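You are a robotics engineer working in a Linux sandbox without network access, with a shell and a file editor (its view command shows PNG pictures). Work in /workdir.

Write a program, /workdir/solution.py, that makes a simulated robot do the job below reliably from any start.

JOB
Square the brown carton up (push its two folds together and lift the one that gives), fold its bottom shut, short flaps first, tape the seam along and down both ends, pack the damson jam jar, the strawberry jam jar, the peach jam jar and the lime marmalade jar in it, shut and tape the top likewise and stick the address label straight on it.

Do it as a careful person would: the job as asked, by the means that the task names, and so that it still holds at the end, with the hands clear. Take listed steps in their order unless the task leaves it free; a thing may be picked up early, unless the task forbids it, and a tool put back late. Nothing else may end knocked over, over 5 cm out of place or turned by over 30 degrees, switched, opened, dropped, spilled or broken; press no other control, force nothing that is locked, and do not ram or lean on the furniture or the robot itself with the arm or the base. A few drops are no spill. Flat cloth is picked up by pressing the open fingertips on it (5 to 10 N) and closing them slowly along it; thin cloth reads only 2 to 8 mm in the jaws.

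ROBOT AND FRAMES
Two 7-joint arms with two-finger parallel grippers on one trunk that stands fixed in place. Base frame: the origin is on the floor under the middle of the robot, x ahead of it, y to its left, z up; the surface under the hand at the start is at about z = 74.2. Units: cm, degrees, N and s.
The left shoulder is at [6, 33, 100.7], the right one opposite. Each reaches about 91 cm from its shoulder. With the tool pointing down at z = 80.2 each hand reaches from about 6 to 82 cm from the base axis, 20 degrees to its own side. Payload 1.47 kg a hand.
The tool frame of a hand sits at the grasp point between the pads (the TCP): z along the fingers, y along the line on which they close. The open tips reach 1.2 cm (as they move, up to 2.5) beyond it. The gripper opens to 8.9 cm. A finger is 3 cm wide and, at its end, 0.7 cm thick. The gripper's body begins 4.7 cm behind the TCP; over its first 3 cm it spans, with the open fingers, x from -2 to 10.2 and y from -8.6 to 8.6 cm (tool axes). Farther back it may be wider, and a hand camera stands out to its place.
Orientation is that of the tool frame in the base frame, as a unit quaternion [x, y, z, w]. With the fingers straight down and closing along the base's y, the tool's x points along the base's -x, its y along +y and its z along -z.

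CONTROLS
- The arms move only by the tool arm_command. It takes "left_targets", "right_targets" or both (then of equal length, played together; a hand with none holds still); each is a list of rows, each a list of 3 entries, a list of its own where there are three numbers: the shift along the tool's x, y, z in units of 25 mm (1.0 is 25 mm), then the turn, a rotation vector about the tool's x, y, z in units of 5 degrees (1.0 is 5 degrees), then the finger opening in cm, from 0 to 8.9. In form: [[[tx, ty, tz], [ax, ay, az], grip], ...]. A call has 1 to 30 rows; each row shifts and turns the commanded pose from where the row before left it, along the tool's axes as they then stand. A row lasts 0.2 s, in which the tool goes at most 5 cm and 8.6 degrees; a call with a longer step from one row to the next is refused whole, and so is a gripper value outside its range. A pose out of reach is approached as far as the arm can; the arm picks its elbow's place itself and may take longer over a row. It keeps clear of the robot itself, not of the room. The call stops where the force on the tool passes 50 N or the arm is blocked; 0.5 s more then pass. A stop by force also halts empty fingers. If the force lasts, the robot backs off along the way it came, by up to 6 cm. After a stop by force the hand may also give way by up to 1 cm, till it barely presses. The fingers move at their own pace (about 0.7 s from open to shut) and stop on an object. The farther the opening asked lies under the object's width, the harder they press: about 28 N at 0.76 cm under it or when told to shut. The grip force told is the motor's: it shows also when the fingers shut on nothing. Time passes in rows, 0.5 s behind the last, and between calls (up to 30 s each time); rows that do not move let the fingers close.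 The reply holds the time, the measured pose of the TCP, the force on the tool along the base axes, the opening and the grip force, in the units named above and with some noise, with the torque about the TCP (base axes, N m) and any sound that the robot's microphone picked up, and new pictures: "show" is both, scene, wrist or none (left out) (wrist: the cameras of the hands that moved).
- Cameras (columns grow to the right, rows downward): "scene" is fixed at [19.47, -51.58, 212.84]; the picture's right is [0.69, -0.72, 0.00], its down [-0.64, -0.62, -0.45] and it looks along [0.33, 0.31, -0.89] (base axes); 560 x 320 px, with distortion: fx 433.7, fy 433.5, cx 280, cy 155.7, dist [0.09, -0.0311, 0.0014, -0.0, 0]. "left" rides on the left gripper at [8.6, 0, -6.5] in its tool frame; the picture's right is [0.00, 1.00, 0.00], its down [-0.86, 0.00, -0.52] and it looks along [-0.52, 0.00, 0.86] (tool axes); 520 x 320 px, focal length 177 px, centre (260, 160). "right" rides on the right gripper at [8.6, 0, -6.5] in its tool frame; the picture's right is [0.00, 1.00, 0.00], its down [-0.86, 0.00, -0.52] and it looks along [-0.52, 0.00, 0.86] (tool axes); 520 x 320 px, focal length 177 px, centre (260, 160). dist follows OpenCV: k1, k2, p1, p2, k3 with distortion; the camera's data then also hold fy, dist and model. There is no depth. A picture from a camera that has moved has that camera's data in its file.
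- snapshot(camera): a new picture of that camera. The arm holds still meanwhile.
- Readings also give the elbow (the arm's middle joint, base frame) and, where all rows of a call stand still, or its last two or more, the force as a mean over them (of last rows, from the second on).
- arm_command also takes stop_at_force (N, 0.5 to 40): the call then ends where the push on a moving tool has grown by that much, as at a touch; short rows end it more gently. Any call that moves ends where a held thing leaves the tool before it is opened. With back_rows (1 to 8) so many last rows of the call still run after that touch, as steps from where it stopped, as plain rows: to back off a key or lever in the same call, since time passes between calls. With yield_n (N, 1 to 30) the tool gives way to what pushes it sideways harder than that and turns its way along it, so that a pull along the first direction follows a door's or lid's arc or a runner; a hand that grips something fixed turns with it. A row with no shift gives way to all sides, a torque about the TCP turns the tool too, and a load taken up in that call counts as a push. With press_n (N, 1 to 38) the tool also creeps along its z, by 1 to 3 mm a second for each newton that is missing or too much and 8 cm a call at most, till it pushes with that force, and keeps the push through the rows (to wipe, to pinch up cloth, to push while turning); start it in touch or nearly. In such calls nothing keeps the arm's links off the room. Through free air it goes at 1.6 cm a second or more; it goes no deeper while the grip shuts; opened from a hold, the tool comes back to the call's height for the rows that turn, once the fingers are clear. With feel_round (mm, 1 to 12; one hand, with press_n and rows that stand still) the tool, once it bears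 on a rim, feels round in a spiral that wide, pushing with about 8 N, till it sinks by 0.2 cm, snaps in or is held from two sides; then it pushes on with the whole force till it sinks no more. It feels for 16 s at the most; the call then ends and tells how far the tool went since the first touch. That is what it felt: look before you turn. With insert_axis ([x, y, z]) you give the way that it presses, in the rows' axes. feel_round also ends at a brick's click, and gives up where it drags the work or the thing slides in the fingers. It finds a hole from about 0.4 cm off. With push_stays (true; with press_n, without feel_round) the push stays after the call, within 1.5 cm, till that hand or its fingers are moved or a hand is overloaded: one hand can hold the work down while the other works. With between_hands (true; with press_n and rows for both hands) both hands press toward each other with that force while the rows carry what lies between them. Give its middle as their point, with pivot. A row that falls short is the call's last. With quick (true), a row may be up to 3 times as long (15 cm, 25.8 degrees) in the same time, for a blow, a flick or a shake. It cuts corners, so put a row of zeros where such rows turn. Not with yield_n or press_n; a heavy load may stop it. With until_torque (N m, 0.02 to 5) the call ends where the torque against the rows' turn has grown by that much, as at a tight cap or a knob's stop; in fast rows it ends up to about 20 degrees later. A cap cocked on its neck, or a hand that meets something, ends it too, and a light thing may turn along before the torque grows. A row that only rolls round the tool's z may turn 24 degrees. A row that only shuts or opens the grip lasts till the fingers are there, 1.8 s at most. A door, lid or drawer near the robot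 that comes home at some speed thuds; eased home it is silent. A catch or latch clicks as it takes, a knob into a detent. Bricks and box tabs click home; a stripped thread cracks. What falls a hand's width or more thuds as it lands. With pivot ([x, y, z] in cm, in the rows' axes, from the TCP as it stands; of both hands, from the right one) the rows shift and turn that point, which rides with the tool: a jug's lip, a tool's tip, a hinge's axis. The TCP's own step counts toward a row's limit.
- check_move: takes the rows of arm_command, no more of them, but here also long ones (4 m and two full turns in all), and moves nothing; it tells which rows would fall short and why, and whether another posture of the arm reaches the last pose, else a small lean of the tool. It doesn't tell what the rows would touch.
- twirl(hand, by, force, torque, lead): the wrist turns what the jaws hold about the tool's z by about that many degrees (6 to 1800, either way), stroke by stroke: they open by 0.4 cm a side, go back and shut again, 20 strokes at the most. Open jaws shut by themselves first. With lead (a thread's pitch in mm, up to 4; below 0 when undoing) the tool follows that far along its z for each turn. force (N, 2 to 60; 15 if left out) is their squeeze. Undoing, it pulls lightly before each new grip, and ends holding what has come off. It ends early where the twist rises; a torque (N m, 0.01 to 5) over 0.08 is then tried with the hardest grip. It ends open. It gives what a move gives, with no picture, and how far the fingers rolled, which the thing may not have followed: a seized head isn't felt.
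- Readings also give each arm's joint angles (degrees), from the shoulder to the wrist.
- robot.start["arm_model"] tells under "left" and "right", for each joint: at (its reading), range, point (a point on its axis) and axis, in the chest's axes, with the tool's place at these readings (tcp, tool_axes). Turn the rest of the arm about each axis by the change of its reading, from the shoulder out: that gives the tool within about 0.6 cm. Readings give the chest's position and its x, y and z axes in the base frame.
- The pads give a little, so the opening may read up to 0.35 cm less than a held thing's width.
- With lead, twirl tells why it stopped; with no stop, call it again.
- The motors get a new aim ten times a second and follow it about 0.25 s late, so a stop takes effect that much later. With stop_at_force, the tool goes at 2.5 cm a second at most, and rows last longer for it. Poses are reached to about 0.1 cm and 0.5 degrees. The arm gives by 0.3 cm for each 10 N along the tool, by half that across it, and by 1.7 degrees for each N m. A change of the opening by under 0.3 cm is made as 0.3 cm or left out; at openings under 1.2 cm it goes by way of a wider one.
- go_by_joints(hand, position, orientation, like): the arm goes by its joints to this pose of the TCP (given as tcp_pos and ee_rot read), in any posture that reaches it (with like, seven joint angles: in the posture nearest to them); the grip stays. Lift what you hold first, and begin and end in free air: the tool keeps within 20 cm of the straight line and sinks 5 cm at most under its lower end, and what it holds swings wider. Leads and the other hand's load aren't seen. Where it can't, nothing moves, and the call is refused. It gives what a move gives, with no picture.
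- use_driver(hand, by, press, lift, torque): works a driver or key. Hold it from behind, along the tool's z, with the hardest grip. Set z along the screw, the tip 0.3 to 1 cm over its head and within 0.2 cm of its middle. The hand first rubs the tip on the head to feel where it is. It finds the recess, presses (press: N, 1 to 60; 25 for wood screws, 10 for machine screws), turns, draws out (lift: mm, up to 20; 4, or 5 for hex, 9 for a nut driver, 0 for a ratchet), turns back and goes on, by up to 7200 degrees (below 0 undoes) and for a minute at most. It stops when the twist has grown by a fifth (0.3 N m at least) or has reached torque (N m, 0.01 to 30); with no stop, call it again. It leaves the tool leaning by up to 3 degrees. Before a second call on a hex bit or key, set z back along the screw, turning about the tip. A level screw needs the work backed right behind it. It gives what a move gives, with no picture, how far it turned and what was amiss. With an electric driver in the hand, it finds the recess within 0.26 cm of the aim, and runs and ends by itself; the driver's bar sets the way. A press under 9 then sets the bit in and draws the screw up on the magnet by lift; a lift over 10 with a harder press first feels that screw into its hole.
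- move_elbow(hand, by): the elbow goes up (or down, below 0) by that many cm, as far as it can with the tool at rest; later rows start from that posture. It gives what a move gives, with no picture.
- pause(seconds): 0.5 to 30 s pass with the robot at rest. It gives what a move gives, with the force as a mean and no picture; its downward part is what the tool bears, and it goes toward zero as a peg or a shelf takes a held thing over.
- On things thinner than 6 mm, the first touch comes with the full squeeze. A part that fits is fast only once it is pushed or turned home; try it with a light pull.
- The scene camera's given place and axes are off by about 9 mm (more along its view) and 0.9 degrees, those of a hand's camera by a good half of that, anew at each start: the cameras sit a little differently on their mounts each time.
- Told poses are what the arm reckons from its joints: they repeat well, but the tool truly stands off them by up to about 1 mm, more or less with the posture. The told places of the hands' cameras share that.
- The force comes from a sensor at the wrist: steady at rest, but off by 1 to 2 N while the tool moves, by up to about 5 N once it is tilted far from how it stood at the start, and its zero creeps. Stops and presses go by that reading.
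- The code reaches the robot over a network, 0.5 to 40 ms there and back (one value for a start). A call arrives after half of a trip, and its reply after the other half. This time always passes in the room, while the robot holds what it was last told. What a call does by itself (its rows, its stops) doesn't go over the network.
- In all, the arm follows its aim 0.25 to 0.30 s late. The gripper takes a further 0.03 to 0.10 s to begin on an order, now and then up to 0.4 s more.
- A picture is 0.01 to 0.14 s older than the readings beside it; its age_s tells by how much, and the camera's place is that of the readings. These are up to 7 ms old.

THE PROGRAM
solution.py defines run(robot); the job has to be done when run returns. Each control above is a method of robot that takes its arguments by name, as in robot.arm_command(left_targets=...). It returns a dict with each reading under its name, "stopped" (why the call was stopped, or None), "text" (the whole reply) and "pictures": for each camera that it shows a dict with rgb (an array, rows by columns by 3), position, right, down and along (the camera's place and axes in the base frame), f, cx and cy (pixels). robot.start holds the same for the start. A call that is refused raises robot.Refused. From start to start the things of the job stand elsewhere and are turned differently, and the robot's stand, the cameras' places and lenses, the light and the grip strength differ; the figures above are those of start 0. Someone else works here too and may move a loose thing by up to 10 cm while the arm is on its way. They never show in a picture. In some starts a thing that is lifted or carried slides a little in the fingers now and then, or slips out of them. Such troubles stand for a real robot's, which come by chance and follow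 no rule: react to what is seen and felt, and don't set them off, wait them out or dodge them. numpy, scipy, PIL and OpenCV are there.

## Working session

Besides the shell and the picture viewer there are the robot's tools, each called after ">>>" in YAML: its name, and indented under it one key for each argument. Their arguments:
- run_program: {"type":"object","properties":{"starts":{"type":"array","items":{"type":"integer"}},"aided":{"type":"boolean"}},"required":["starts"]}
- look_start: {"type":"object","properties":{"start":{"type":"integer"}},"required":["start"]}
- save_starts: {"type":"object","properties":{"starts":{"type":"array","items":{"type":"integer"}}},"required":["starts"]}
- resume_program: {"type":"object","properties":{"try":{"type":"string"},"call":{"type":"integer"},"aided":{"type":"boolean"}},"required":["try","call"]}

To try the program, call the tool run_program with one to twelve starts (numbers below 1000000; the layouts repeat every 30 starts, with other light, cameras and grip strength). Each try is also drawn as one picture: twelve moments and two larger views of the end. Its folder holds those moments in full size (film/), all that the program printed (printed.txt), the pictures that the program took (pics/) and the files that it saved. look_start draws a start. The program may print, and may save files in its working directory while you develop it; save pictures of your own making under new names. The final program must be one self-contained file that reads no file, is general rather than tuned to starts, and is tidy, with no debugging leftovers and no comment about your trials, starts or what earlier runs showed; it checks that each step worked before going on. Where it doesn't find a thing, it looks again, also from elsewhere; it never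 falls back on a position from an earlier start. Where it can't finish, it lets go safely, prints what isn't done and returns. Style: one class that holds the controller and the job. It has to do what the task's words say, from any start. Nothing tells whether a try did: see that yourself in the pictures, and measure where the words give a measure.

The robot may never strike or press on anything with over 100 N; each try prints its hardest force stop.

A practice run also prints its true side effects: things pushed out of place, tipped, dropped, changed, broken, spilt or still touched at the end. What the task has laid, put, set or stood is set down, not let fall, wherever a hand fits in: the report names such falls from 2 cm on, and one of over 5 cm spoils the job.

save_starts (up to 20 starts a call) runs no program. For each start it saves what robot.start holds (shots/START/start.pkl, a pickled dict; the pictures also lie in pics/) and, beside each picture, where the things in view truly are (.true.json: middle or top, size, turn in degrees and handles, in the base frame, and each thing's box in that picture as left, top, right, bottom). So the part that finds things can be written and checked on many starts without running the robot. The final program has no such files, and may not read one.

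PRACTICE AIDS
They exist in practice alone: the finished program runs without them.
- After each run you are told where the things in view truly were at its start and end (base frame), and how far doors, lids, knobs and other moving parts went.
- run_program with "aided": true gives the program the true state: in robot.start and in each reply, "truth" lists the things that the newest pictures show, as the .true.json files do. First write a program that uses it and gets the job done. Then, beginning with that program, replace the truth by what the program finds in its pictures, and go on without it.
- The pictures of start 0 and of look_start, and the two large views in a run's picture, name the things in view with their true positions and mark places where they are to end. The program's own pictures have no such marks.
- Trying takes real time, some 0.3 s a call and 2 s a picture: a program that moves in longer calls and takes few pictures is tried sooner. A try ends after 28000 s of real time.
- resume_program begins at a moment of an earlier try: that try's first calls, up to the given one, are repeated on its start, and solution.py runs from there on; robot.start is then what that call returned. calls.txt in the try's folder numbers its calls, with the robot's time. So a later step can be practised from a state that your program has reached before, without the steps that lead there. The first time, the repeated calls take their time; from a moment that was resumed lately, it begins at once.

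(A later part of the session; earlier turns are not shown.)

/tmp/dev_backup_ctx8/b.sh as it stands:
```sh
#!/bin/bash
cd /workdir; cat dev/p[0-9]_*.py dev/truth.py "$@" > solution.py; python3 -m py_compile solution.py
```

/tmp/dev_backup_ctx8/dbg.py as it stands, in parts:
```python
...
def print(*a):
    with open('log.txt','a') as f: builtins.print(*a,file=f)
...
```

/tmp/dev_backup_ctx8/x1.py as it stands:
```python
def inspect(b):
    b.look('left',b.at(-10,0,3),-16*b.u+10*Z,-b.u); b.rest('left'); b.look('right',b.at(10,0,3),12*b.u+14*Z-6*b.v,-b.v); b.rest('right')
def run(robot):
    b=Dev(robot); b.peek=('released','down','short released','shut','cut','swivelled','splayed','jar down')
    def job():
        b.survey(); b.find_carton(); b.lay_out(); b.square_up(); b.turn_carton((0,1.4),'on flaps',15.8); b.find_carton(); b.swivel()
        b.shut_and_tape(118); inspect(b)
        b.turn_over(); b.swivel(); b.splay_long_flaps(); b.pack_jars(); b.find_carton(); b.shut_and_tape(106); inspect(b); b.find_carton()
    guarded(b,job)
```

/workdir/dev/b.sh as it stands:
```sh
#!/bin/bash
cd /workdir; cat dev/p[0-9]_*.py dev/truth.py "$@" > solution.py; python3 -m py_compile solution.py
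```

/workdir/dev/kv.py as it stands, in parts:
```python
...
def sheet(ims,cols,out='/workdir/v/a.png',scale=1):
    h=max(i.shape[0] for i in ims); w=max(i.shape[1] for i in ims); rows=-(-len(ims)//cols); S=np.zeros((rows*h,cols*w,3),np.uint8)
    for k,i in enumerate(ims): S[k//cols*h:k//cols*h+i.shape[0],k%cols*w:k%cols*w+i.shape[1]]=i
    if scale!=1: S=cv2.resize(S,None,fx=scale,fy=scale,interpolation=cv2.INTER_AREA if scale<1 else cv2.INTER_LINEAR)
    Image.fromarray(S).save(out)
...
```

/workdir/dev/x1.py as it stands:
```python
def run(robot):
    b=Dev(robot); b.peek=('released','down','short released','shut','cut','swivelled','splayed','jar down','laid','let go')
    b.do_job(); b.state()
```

>>> run_program:
  starts: [119,120,133,140]

```text
start 119: the program ran to its end; ended at 1116 s after 560 calls; force stops 0; side effects: none; picture: runs/072_start119/film.png
truly, at the start (base frame, cm): brown carton middle [55.5, -25.9, 74.4], turned -71.0 degrees; damson jam jar middle [49.4, 6.7, 77.1], turned 110.0 degrees; brown carton inside top [51.8, -27.2, 81.5], turned -71.0 degrees; strawberry jam jar middle [42.0, 2.2, 77.1], turned 86.0 degrees; peach jam jar middle [63.7, 17.0, 77.1], turned -143.0 degrees; lime marmalade jar middle [50.9, -1.8, 77.1], turned -91.0 degrees; address label middle [64.7, 4.3, 81.5], turned -82.0 degrees; brown carton left bottom flap middle [47.2, -25.5, 75.0], turned to 0.0 degrees (shut 90.0, open 0.0); brown carton front bottom flap middle [47.8, -28.5, 74.4], turned to 0.0 degrees (shut 90.0, open 0.0); brown carton left wall middle [54.5, -23.0, 75.0], turned to 2.0 degrees (shut 90.0, open 0.0); brown carton left top flap middle [61.9, -20.5, 75.0], turned to 0.0 degrees (shut 90.0, open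 0.0); brown carton back bottom flap middle [52.3, -41.8, 75.3], turned to 0.0 degrees (shut 90.0, open 0.0); brown carton front top flap middle [63.2, -23.3, 74.4], turned to 0.0 degrees (shut 90.0, open 0.0); brown carton back wall middle [60.0, -39.1, 75.3], turned to 178.0 degrees (shut 90.0, open 0.0); label feeder middle [67.3, 4.7, 77.7], turned -82.0 degrees
truly, at the end (base frame, cm): brown carton middle [70.1, -19.1, 78.9], turned -54.0 degrees; address label middle [64.7, 4.3, 81.5], turned -82.0 degrees; brown carton back top flap middle [61.6, -25.7, 83.5], turned to 90.0 degrees (shut 90.0, open 0.0); brown carton back wall middle [58.7, -27.8, 78.9], turned to 91.5 degrees (shut 90.0, open 0.0); brown carton left top flap middle [60.6, -18.0, 83.1], turned to 89.7 degrees (shut 90.0, open 0.0); brown carton right top flap middle [68.2, -28.9, 83.1], turned to 89.7 degrees (shut 90.0, open 0.0); brown carton front top flap middle [67.2, -21.2, 83.5], turned to 90.1 degrees (shut 90.0, open 0.0); brown carton left wall middle [58.4, -15.2, 78.9], turned to 88.5 degrees (shut 90.0, open 0.0)
truly, parts that move: brown carton left bottom flap turns from 90 (shut) to 0 (open) degrees: 0 at the start, 0 to 101.2 on the way, 89.7 at the end; brown carton front bottom flap turns from 90 (shut) to 0 (open) degrees: 0 at the start, -0.2 to 90.3 on the way, 90 at the end; brown carton left wall turns from 90 (shut) to 0 (open) degrees: 2 at the start, 2 to 135 on the way, 88.5 at the end; brown carton left top flap turns from 90 (shut) to 0 (open) degrees: 0 at the start, -3.6 to 90.8 on the way, 89.7 at the end; brown carton back bottom flap turns from 90 (shut) to 0 (open) degrees: 0 at the start, 0 to 90.3 on the way, 90 at the end; brown carton front top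 flap turns from 90 (shut) to 0 (open) degrees: 0 at the start, -63.1 to 90.3 on the way, 90.1 at the end; brown carton back wall turns from 90 (shut) to 0 (open) degrees: 178 at the start, 45 to 178 on the way, 91.5 at the end; brown carton back top flap turns from 90 (shut) to 0 (open) degrees: 0 at the start, -61.5 to 90.3 on the way, 90 at the end
Stopped because the left hand missed the far flap. Not done: shutting and taping its top, sticking the label on.

start 120: the program ran to its end; ended at 1105 s after 574 calls; force stops 1, the hardest at 50 N; side effects: none; picture: runs/072_start120/film.png
truly, at the start (base frame, cm): brown carton middle [60.0, -11.0, 74.4], turned -90.0 degrees; damson jam jar middle [53.1, 16.0, 77.1], turned -117.0 degrees; brown carton inside top [56.0, -11.0, 81.5], turned -90.0 degrees; strawberry jam jar middle [47.0, 5.7, 77.2], turned 133.0 degrees; peach jam jar middle [49.5, 25.4, 77.1], turned 138.0 degrees; lime marmalade jar middle [63.3, 19.9, 77.1], turned 174.0 degrees; address label middle [71.0, 13.0, 81.5], turned -90.0 degrees; brown carton left bottom flap middle [52.3, -8.0, 75.0], turned to 0.0 degrees (shut 90.0, open 0.0); brown carton front bottom flap middle [51.9, -11.0, 74.4], turned to 0.0 degrees (shut 90.0, open 0.0); brown carton back bottom flap middle [51.9, -25.0, 75.3], turned to 0.0 degrees (shut 90.0, open 0.0); brown carton left wall middle [60.0, -8.0, 75.0], turned to 2.0 degrees (shut 90.0, open 0.0); brown carton back wall middle [60.0, -25.0, 75.3], turned to 178.0 degrees (shut 90.0, open 0.0); brown carton left top flap middle [67.7, -8.0, 75.0], turned to 0.0 degrees (shut 90.0, open 0.0); brown carton front top flap middle [68.1, -11.0, 74.4], turned to 0.0 degrees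 (shut 90.0, open 0.0); brown carton back top flap middle [68.1, -25.0, 75.3], turned to 0.0 degrees (shut 90.0, open 0.0); label feeder middle [73.6, 13.0, 77.7], turned -90.0 degrees
truly, at the end (base frame, cm): brown carton middle [65.2, -12.2, 78.9], turned -37.0 degrees; address label middle [71.0, 13.0, 81.5], turned -90.0 degrees; brown carton back top flap middle [58.9, -21.0, 83.5], turned to 90.0 degrees (shut 90.0, open 0.0); brown carton back wall middle [56.8, -23.8, 78.9], turned to 91.4 degrees (shut 90.0, open 0.0); brown carton left top flap middle [55.8, -13.9, 83.1], turned to 89.7 degrees (shut 90.0, open 0.0); brown carton right top flap middle [66.2, -22.0, 83.1], turned to 89.7 degrees (shut 90.0, open 0.0); brown carton front top flap middle [63.1, -15.0, 83.5], turned to 90.1 degrees (shut 90.0, open 0.0); brown carton left wall middle [52.9, -11.8, 78.9], turned to 88.6 degrees (shut 90.0, open 0.0); red tape gun middle [64.0, -48.5, 76.9], turned 5.0 degrees
truly, parts that move: brown carton left bottom flap turns from 90 (shut) to 0 (open) degrees: 0 at the start, 0 to 103.9 on the way, 89.7 at the end; brown carton front bottom flap turns from 90 (shut) to 0 (open) degrees: 0 at the start, -0.1 to 90.3 on the way, 90 at the end; brown carton back bottom flap turns from 90 (shut) to 0 (open) degrees: 0 at the start, -0.3 to 90.3 on the way, 90 at the end; brown carton left wall turns from 90 (shut) to 0 (open) degrees: 2 at the start, 2 to 135 on the way, 88.6 at the end; brown carton back wall turns from 90 (shut) to 0 (open) degrees: 178 at the start, 45 to 178 on the way, 91.4 at the end; brown carton left top flap turns from 90 (shut) to 0 (open) degrees: 0 at the start, -1.9 to 90 on the way, 89.7 at the end; brown carton front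 top flap turns from 90 (shut) to 0 (open) degrees: 0 at the start, -62.5 to 90.3 on the way, 90.1 at the end; brown carton back top flap turns from 90 (shut) to 0 (open) degrees: 0 at the start, -61.1 to 90.3 on the way, 90 at the end
Stopped because the left hand missed the far flap. Not done: shutting and taping its top, sticking the label on.

start 133: the program ran to its end; ended at 1092 s after 552 calls; force stops 0; side effects: none; picture: runs/072_start133/film.png
truly, at the start (base frame, cm): damson jam jar middle [61.7, 13.0, 77.1], turned 1.0 degrees; brown carton inside top [65.8, -18.0, 81.5], turned -103.0 degrees; strawberry jam jar middle [60.1, 1.7, 77.1], turned -1.0 degrees; peach jam jar middle [82.0, 19.8, 77.1], turned -85.0 degrees; lime marmalade jar middle [69.1, 6.0, 77.1], turned -88.0 degrees; address label middle [79.7, 7.4, 81.5], turned -88.0 degrees; brown carton front bottom flap middle [61.7, -17.0, 74.4], turned to 0.0 degrees (shut 90.0, open 0.0); brown carton left bottom flap middle [62.8, -14.2, 75.0], turned to 0.0 degrees (shut 90.0, open 0.0); brown carton back bottom flap middle [58.7, -30.7, 75.3], turned to 0.0 degrees (shut 90.0, open 0.0); brown carton right bottom flap middle [58.4, -33.7, 74.6], turned to -0.0 degrees (shut 90.0, open 0.0); brown carton left wall middle [70.3, -15.9, 75.0], turned to 2.0 degrees (shut 90.0, open 0.0); brown carton back wall middle [66.6, -32.5, 75.3], turned to 178.0 degrees (shut 90.0, open 0.0); brown carton left top flap middle [77.9, -17.6, 75.0], turned to 0.0 degrees (shut 90.0, open 0.0); brown carton front top flap middle [77.6, -20.6, 74.4], turned to 0.0 degrees (shut 90.0, open 0.0); brown carton back top flap middle [74.5, -34.3, 75.3], turned to 0.0 degrees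 (shut 90.0, open 0.0)
truly, at the end (base frame, cm): brown carton middle [68.0, -16.2, 78.9], turned -42.0 degrees; address label middle [62.9, -21.4, 83.7], turned -132.0 degrees; brown carton back top flap middle [60.8, -24.3, 83.5], turned to 90.0 degrees (shut 90.0, open 0.0); brown carton left top flap middle [58.4, -17.1, 83.1], turned to 89.7 degrees (shut 90.0, open 0.0); brown carton back wall middle [58.4, -26.9, 78.9], turned to 90.7 degrees (shut 90.0, open 0.0); brown carton right top flap middle [68.1, -26.0, 83.1], turned to 89.7 degrees (shut 90.0, open 0.0); brown carton front top flap middle [65.6, -18.8, 83.5], turned to 90.0 degrees (shut 90.0, open 0.0); brown carton left wall middle [55.7, -14.7, 78.9], turned to 89.4 degrees (shut 90.0, open 0.0); brown carton right wall middle [70.7, -28.4, 78.9], turned to 89.4 degrees (shut 90.0, open 0.0)
truly, parts that move: brown carton front bottom flap turns from 90 (shut) to 0 (open) degrees: 0 at the start, 0 to 90.3 on the way, 90 at the end; brown carton left bottom flap turns from 90 (shut) to 0 (open) degrees: 0 at the start, 0 to 101.8 on the way, 89.7 at the end; brown carton back bottom flap turns from 90 (shut) to 0 (open) degrees: 0 at the start, -0.2 to 90.3 on the way, 90 at the end; brown carton right bottom flap turns from 90 (shut) to 0 (open) degrees: -0 at the start, -0 to 104.2 on the way, 89.7 at the end; brown carton left wall turns from 90 (shut) to 0 (open) degrees: 2 at the start, 2 to 135 on the way, 89.4 at the end; brown carton back wall turns from 90 (shut) to 0 (open) degrees: 178 at the start, 45 to 178 on the way, 90.7 at the end; brown carton left top flap turns from 90 (shut) to 0 (open) degrees: 0 at the start, -3 to 90 on the way, 89.7 at the end; brown carton front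 top flap turns from 90 (shut) to 0 (open) degrees: 0 at the start, -62.8 to 90.3 on the way, 90 at the end

start 140: the program ran to its end; ended at 1097 s after 550 calls; force stops 0; side effects: none; picture: runs/072_start140/film.png
truly, at the start (base frame, cm): brown carton middle [67.3, -26.8, 74.4], turned -88.0 degrees; damson jam jar middle [59.3, 4.7, 77.1], turned 158.0 degrees; brown carton inside top [63.3, -27.0, 81.5], turned -88.0 degrees; strawberry jam jar middle [58.8, -4.7, 77.1], turned -127.0 degrees; peach jam jar middle [66.9, 11.2, 77.1], turned -7.0 degrees; lime marmalade jar middle [69.8, -2.0, 77.1], turned 8.0 degrees; address label middle [80.7, -0.5, 81.5], turned -89.0 degrees; brown carton left bottom flap middle [59.4, -24.1, 75.0], turned to 0.0 degrees (shut 90.0, open 0.0); brown carton front bottom flap middle [59.1, -27.1, 74.4], turned to 0.0 degrees (shut 90.0, open 0.0); brown carton back bottom flap middle [59.6, -41.1, 75.3], turned to 0.0 degrees (shut 90.0, open 0.0); brown carton left wall middle [67.1, -23.8, 75.0], turned to 2.0 degrees (shut 90.0, open 0.0); brown carton back wall middle [67.8, -40.8, 75.3], turned to 178.0 degrees (shut 90.0, open 0.0); brown carton left top flap middle [74.9, -23.5, 75.0], turned to 0.0 degrees (shut 90.0, open 0.0); brown carton front top flap middle [75.4, -26.5, 74.4], turned to 0.0 degrees (shut 90.0, open 0.0); brown carton back top flap middle [75.9, -40.5, 75.3], turned to 0.0 degrees (shut 90.0, open 0.0)
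truly, at the end (base frame, cm): brown carton middle [68.9, -21.7, 78.9], turned -49.0 degrees; address label middle [63.2, -26.7, 83.7], turned -138.0 degrees; brown carton back top flap middle [60.9, -29.0, 83.5], turned to 90.0 degrees (shut 90.0, open 0.0); brown carton left top flap middle [59.2, -21.6, 83.1], turned to 89.7 degrees (shut 90.0, open 0.0); brown carton back wall middle [58.2, -31.3, 78.9], turned to 90.5 degrees (shut 90.0, open 0.0); brown carton right top flap middle [67.9, -31.5, 83.1], turned to 89.7 degrees (shut 90.0, open 0.0); brown carton front top flap middle [66.2, -24.1, 83.5], turned to 90.0 degrees (shut 90.0, open 0.0); brown carton left wall middle [56.8, -18.9, 78.9], turned to 89.5 degrees (shut 90.0, open 0.0); brown carton right wall middle [70.3, -34.2, 78.9], turned to 89.5 degrees (shut 90.0, open 0.0)
truly, parts that move: brown carton left bottom flap turns from 90 (shut) to 0 (open) degrees: 0 at the start, 0 to 101.2 on the way, 89.7 at the end; brown carton front bottom flap turns from 90 (shut) to 0 (open) degrees: 0 at the start, -0.1 to 90.3 on the way, 90 at the end; brown carton back bottom flap turns from 90 (shut) to 0 (open) degrees: 0 at the start, -0.4 to 90.3 on the way, 90 at the end; brown carton left wall turns from 90 (shut) to 0 (open) degrees: 2 at the start, 2 to 135 on the way, 89.5 at the end; brown carton back wall turns from 90 (shut) to 0 (open) degrees: 178 at the start, 45 to 178 on the way, 90.5 at the end; brown carton left top flap turns from 90 (shut) to 0 (open) degrees: 0 at the start, -4.2 to 90 on the way, 89.7 at the end; brown carton front top flap turns from 90 (shut) to 0 (open) degrees: 0 at the start, -62.4 to 90.3 on the way, 90 at the end; brown carton back top flap turns from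 90 (shut) to 0 (open) degrees: 0 at the start, -60.8 to 90.3 on the way, 90 at the end
```

```bash
cd /workdir; ls runs/072_start119 runs/072_start119/pics | head -80 | tr '\n' ' '; echo; sed -n '440,560p' runs/072_start119/calls.txt | cut -c1-110 | awk 'NR%1==0' | head -125
```

```text
runs/072_start119: calls.txt film film.png pics printed.txt solution.py  runs/072_start119/pics: 000_left.json 000_left.png 000_right.json 000_right.png 000_scene.json 000_scene.png 005_right.json 005_right.png 009_left.json 009_left.png 010_right.json 010_right.png 016_left.json 016_left.png 017_right.json 017_right.png 023_left.json 023_left.png 024_right.json 024_right.png 032_right.json 032_right.png 039_right.json 039_right.png 046_right.json 046_right.png 069_right.json 069_right.png 093_right.json 093_right.png 102_right.json 102_right.png 111_right.json 111_right.png 113_left.json 113_left.png 143_right.json 143_right.png 147_right.json 147_right.png 151_right.json 151_right.png 157_right.json 157_right.png 161_right.json 161_right.png 232_right.json 232_right.png 234_right.json 234_right.png 236_right.json 236_right.png 241_left.json 241_left.png 245_right.json 245_right.png 269_right.json 269_right.png 288_right.json 288_right.png 307_right.json 307_right.png 315_right.json 315_right.png 328_right.json 328_right.png 330_left.json 330_left.png 334_right.json 334_right.png 346_right.json 
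440 873.4 s arm_command
441 876.2 s arm_command
442 878.6 s arm_command
443 881.0 s arm_command
444 883.4 s arm_command
445 885.4 s arm_command
446 887.2 s arm_command
447 888.3 s arm_command
448 889.5 s arm_command
449 890.7 s arm_command
450 891.9 s arm_command
451 893.1 s arm_command
452 894.3 s arm_command
453 895.2 s arm_command
454 896.8 s arm_command
455 898.4 s arm_command
456 900.0 s arm_command
457 901.4 s arm_command
458 903.2 s arm_command
459 904.5 s arm_command
460 906.3 s arm_command
461 909.3 s arm_command
462 911.7 s arm_command
463 914.2 s arm_command
464 915.6 s arm_command
465 917.8 s go_by_joints
466 920.3 s go_by_joints
467 927.4 s arm_command
468 929.4 s arm_command
469 931.1 s arm_command
470 933.1 s arm_command
471 935.3 s arm_command
472 936.3 s arm_command
473 937.9 s go_by_joints
474 940.7 s arm_command
475 940.7 s snapshot
476 944.4 s arm_command
477 944.4 s snapshot
478 948.7 s arm_command
479 948.7 s snapshot
480 950.3 s arm_command
481 952.2 s go_by_joints
482 956.9 s arm_command
483 956.9 s snapshot
484 958.7 s arm_command
485 962.6 s go_by_joints
486 963.4 s arm_command
487 964.2 s go_by_joints
488 965.0 s arm_command
489 965.8 s go_by_joints
490 968.0 s arm_command
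491 968.0 s snapshot
492 971.5 s arm_command
493 971.6 s snapshot
494 973.1 s arm_command
495 976.4 s go_by_joints
496 983.7 s go_by_joints
497 990.5 s arm_command
498 992.0 s arm_command
499 993.4 s arm_command
500 994.6 s arm_command
501 996.0 s arm_command
502 997.4 s arm_command
503 998.4 s arm_command
504 1001.2 s go_by_joints
505 1002.6 s arm_command
506 1003.6 s arm_command
507 1004.6 s arm_command
508 1008.3 s go_by_joints
509 1009.7 s arm_command
510 1009.7 s snapshot
511 1013.5 s arm_command
512 1013.6 s snapshot
513 1015.0 s arm_command
514 1018.3 s go_by_joints
515 1024.9 s arm_command
516 1026.1 s arm_command
517 1026.9 s arm_command
518 1027.7 s go_by_joints
519 1028.9 s arm_command
520 1030.3 s arm_command
521 1031.2 s arm_command
522 1033.3 s go_by_joints
523 1034.7 s arm_command
524 1034.7 s snapshot
525 1038.6 s arm_command
526 1038.6 s snapshot
527 1040.1 s arm_command
528 1043.8 s go_by_joints
529 1050.7 s go_by_joints
530 1055.4 s arm_command
531 1057.0 s arm_command
532 1058.4 s arm_command
533 1059.6 s arm_command
534 1061.0 s arm_command
535 1062.6 s arm_command
536 1063.5 s arm_command
537 1066.7 s go_by_joints
538 1068.1 s arm_command
539 1069.0 s arm_command
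540 1070.2 s arm_command
541 1074.0 s go_by_joints
542 1075.3 s arm_command
543 1075.4 s snapshot
544 1079.2 s arm_command
545 1079.2 s snapshot
546 1081.4 s arm_command
547 1085.1 s go_by_joints
548 1091.2 s go_by_joints
549 1096.2 s arm_command
550 1097.7 s arm_command
551 1099.9 s arm_command
552 1101.1 s arm_command
553 1102.3 s arm_command
554 1103.7 s arm_command
555 1105.5 s arm_command
556 1108.3 s go_by_joints
557 1109.7 s arm_command
558 1110.7 s arm_command
559 1111.8 s arm_command
560 1115.6 s go_by_joints
```

View /workdir/runs/072_start119/film.png

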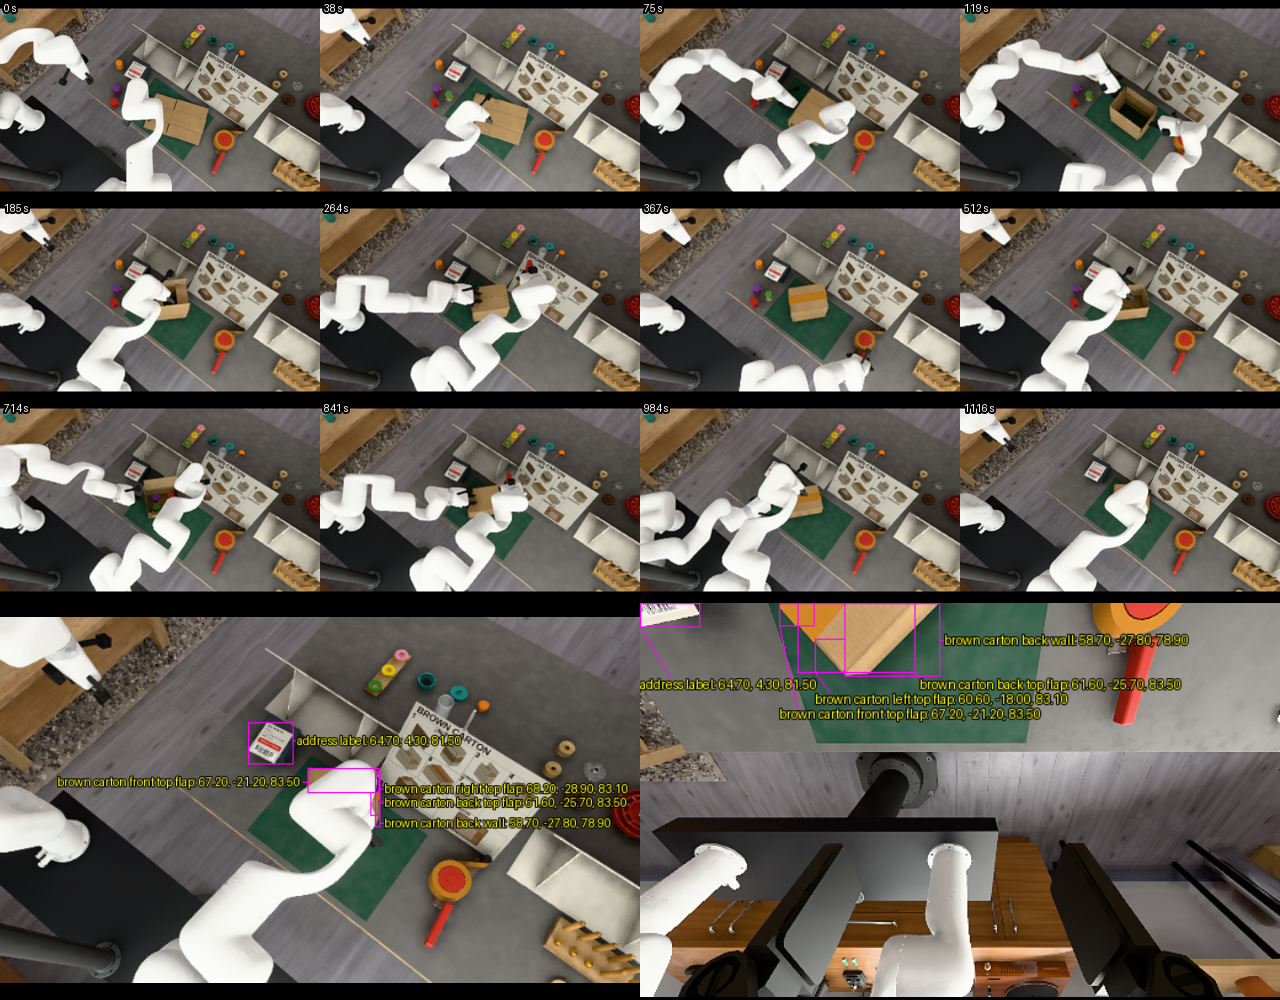

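```bash
cd /workdir && ls runs/072_start120/pics/*.png | tail -22 | xargs -n1 basename | tr '\n' ' '; python3 - <<'E'
exec(open('/workdir/dev/kv.py').read())
import glob
fs=[f'runs/072_start119/pics/{n}.png' for n in ('241_left','483_left','491_right','493_left')]
L=sorted(glob.glob('runs/072_start120/pics/*_left.png')); print(L[-7:])
fs+=L[-5:-3]
sheet([np.array(Image.open(f).convert('RGB')) for f in fs],2)
E
```

```text
389_left.png 404_right.png 415_right.png 423_right.png 425_left.png 452_right.png 456_right.png 460_right.png 466_right.png 469_right.png 532_right.png 534_right.png 536_right.png 540_left.png 548_right.png 550_left.png 573_right.png 575_left.png 593_right.png 595_left.png 612_right.png 614_left.png ['runs/072_start120/pics/389_left.png', 'runs/072_start120/pics/425_left.png', 'runs/072_start120/pics/540_left.png', 'runs/072_start120/pics/550_left.png', 'runs/072_start120/pics/575_left.png', 'runs/072_start120/pics/595_left.png', 'runs/072_start120/pics/614_left.png']Traceback (most recent call last):
  File "<stdin>", line 6, in <module>
    fp = builtins.open(filename, "rb")
FileNotFoundError: [Errno 2] No such file or directory: 'runs/072_start119/pics/483_left.png'
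```

View /workdir/v/a.png

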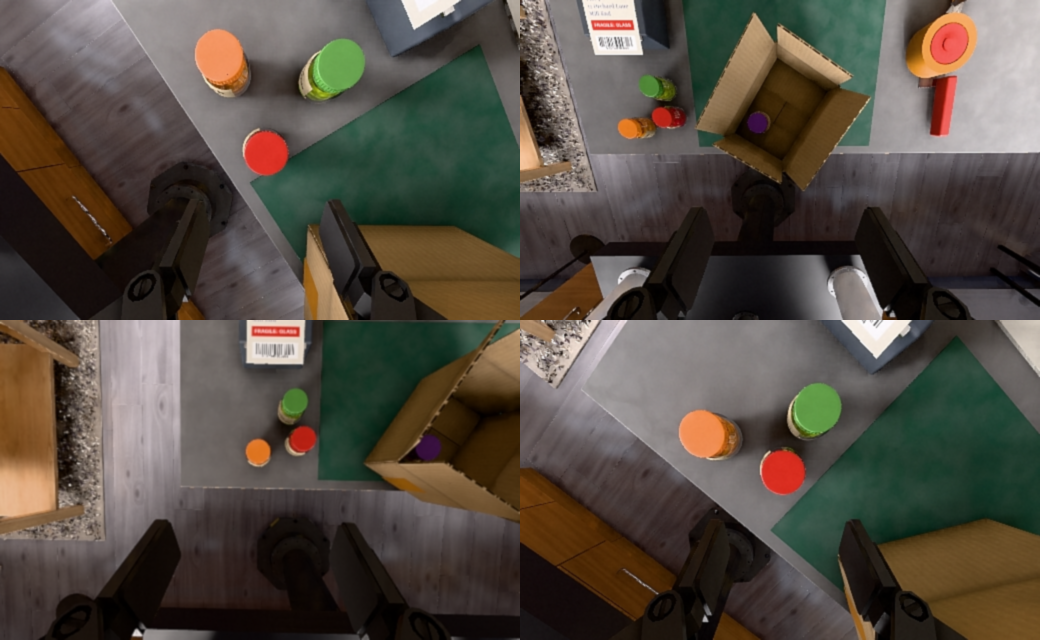

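```bash
cd /workdir; ls runs/072_start119/pics/*.png | tail -14 | xargs -n1 basename | tr '\n' ' '; python3 - <<'E'
exec(open('/workdir/dev/kv.py').read())
import glob
fs=[]
for r in ('119','120'):
    L=sorted(glob.glob(f'runs/072_start{r}/pics/*.png')); fs+=[L[-9],L[-8],L[-7]]
print(fs)
fs=[fs[i] for i in (0,3,1,4,2,5)]
sheet([np.array(Image.open(f).convert('RGB')) for f in fs],2)
E
```

```text
459_right.png 462_right.png 528_right.png 530_right.png 532_right.png 536_left.png 544_right.png 546_left.png 564_right.png 566_left.png 578_right.png 581_left.png 598_right.png 600_left.png ['runs/072_start119/pics/536_left.png', 'runs/072_start119/pics/544_right.png', 'runs/072_start119/pics/546_left.png', 'runs/072_start120/pics/540_left.png', 'runs/072_start120/pics/548_right.png', 'runs/072_start120/pics/550_left.png']
```

View /workdir/v/a.png

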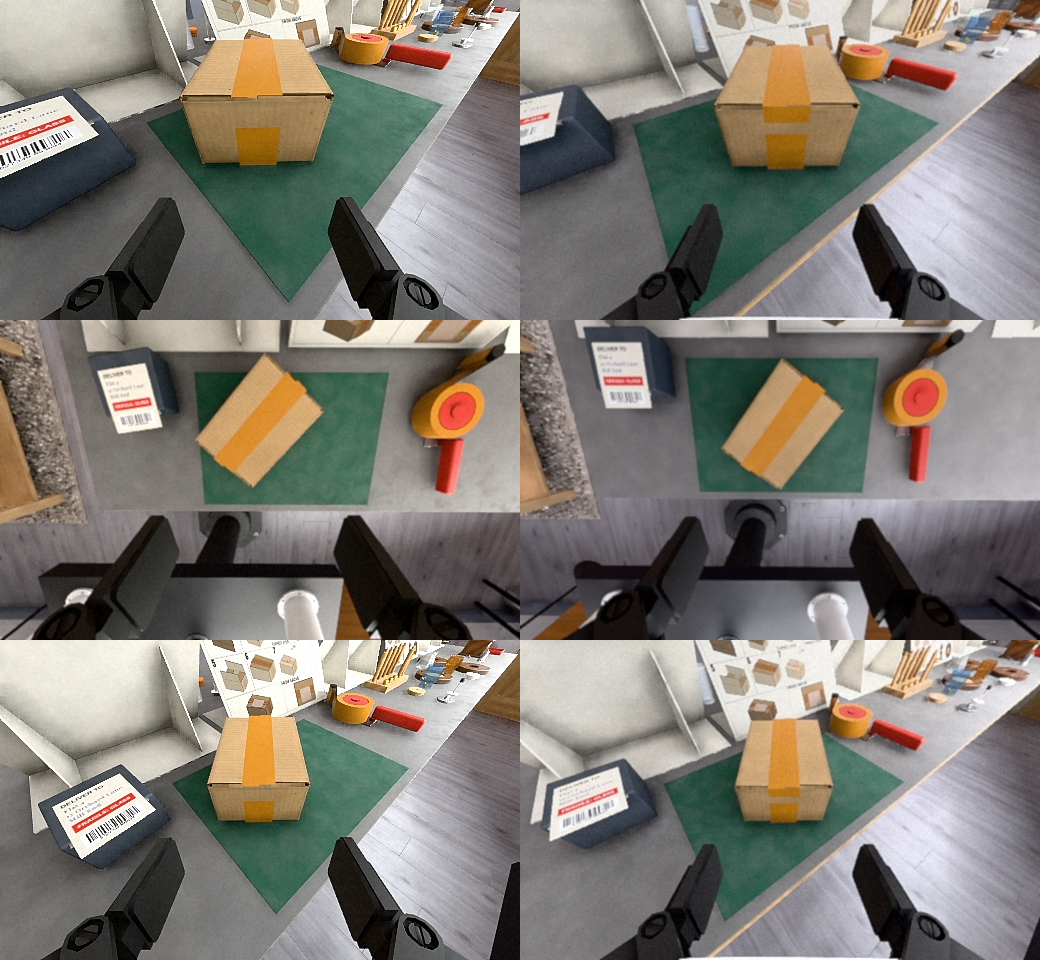

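```bash
cd /workdir && cp solution.py dev/final_072.py && dev/b.sh dev/x1.py && echo ok
```

```text
ok
```

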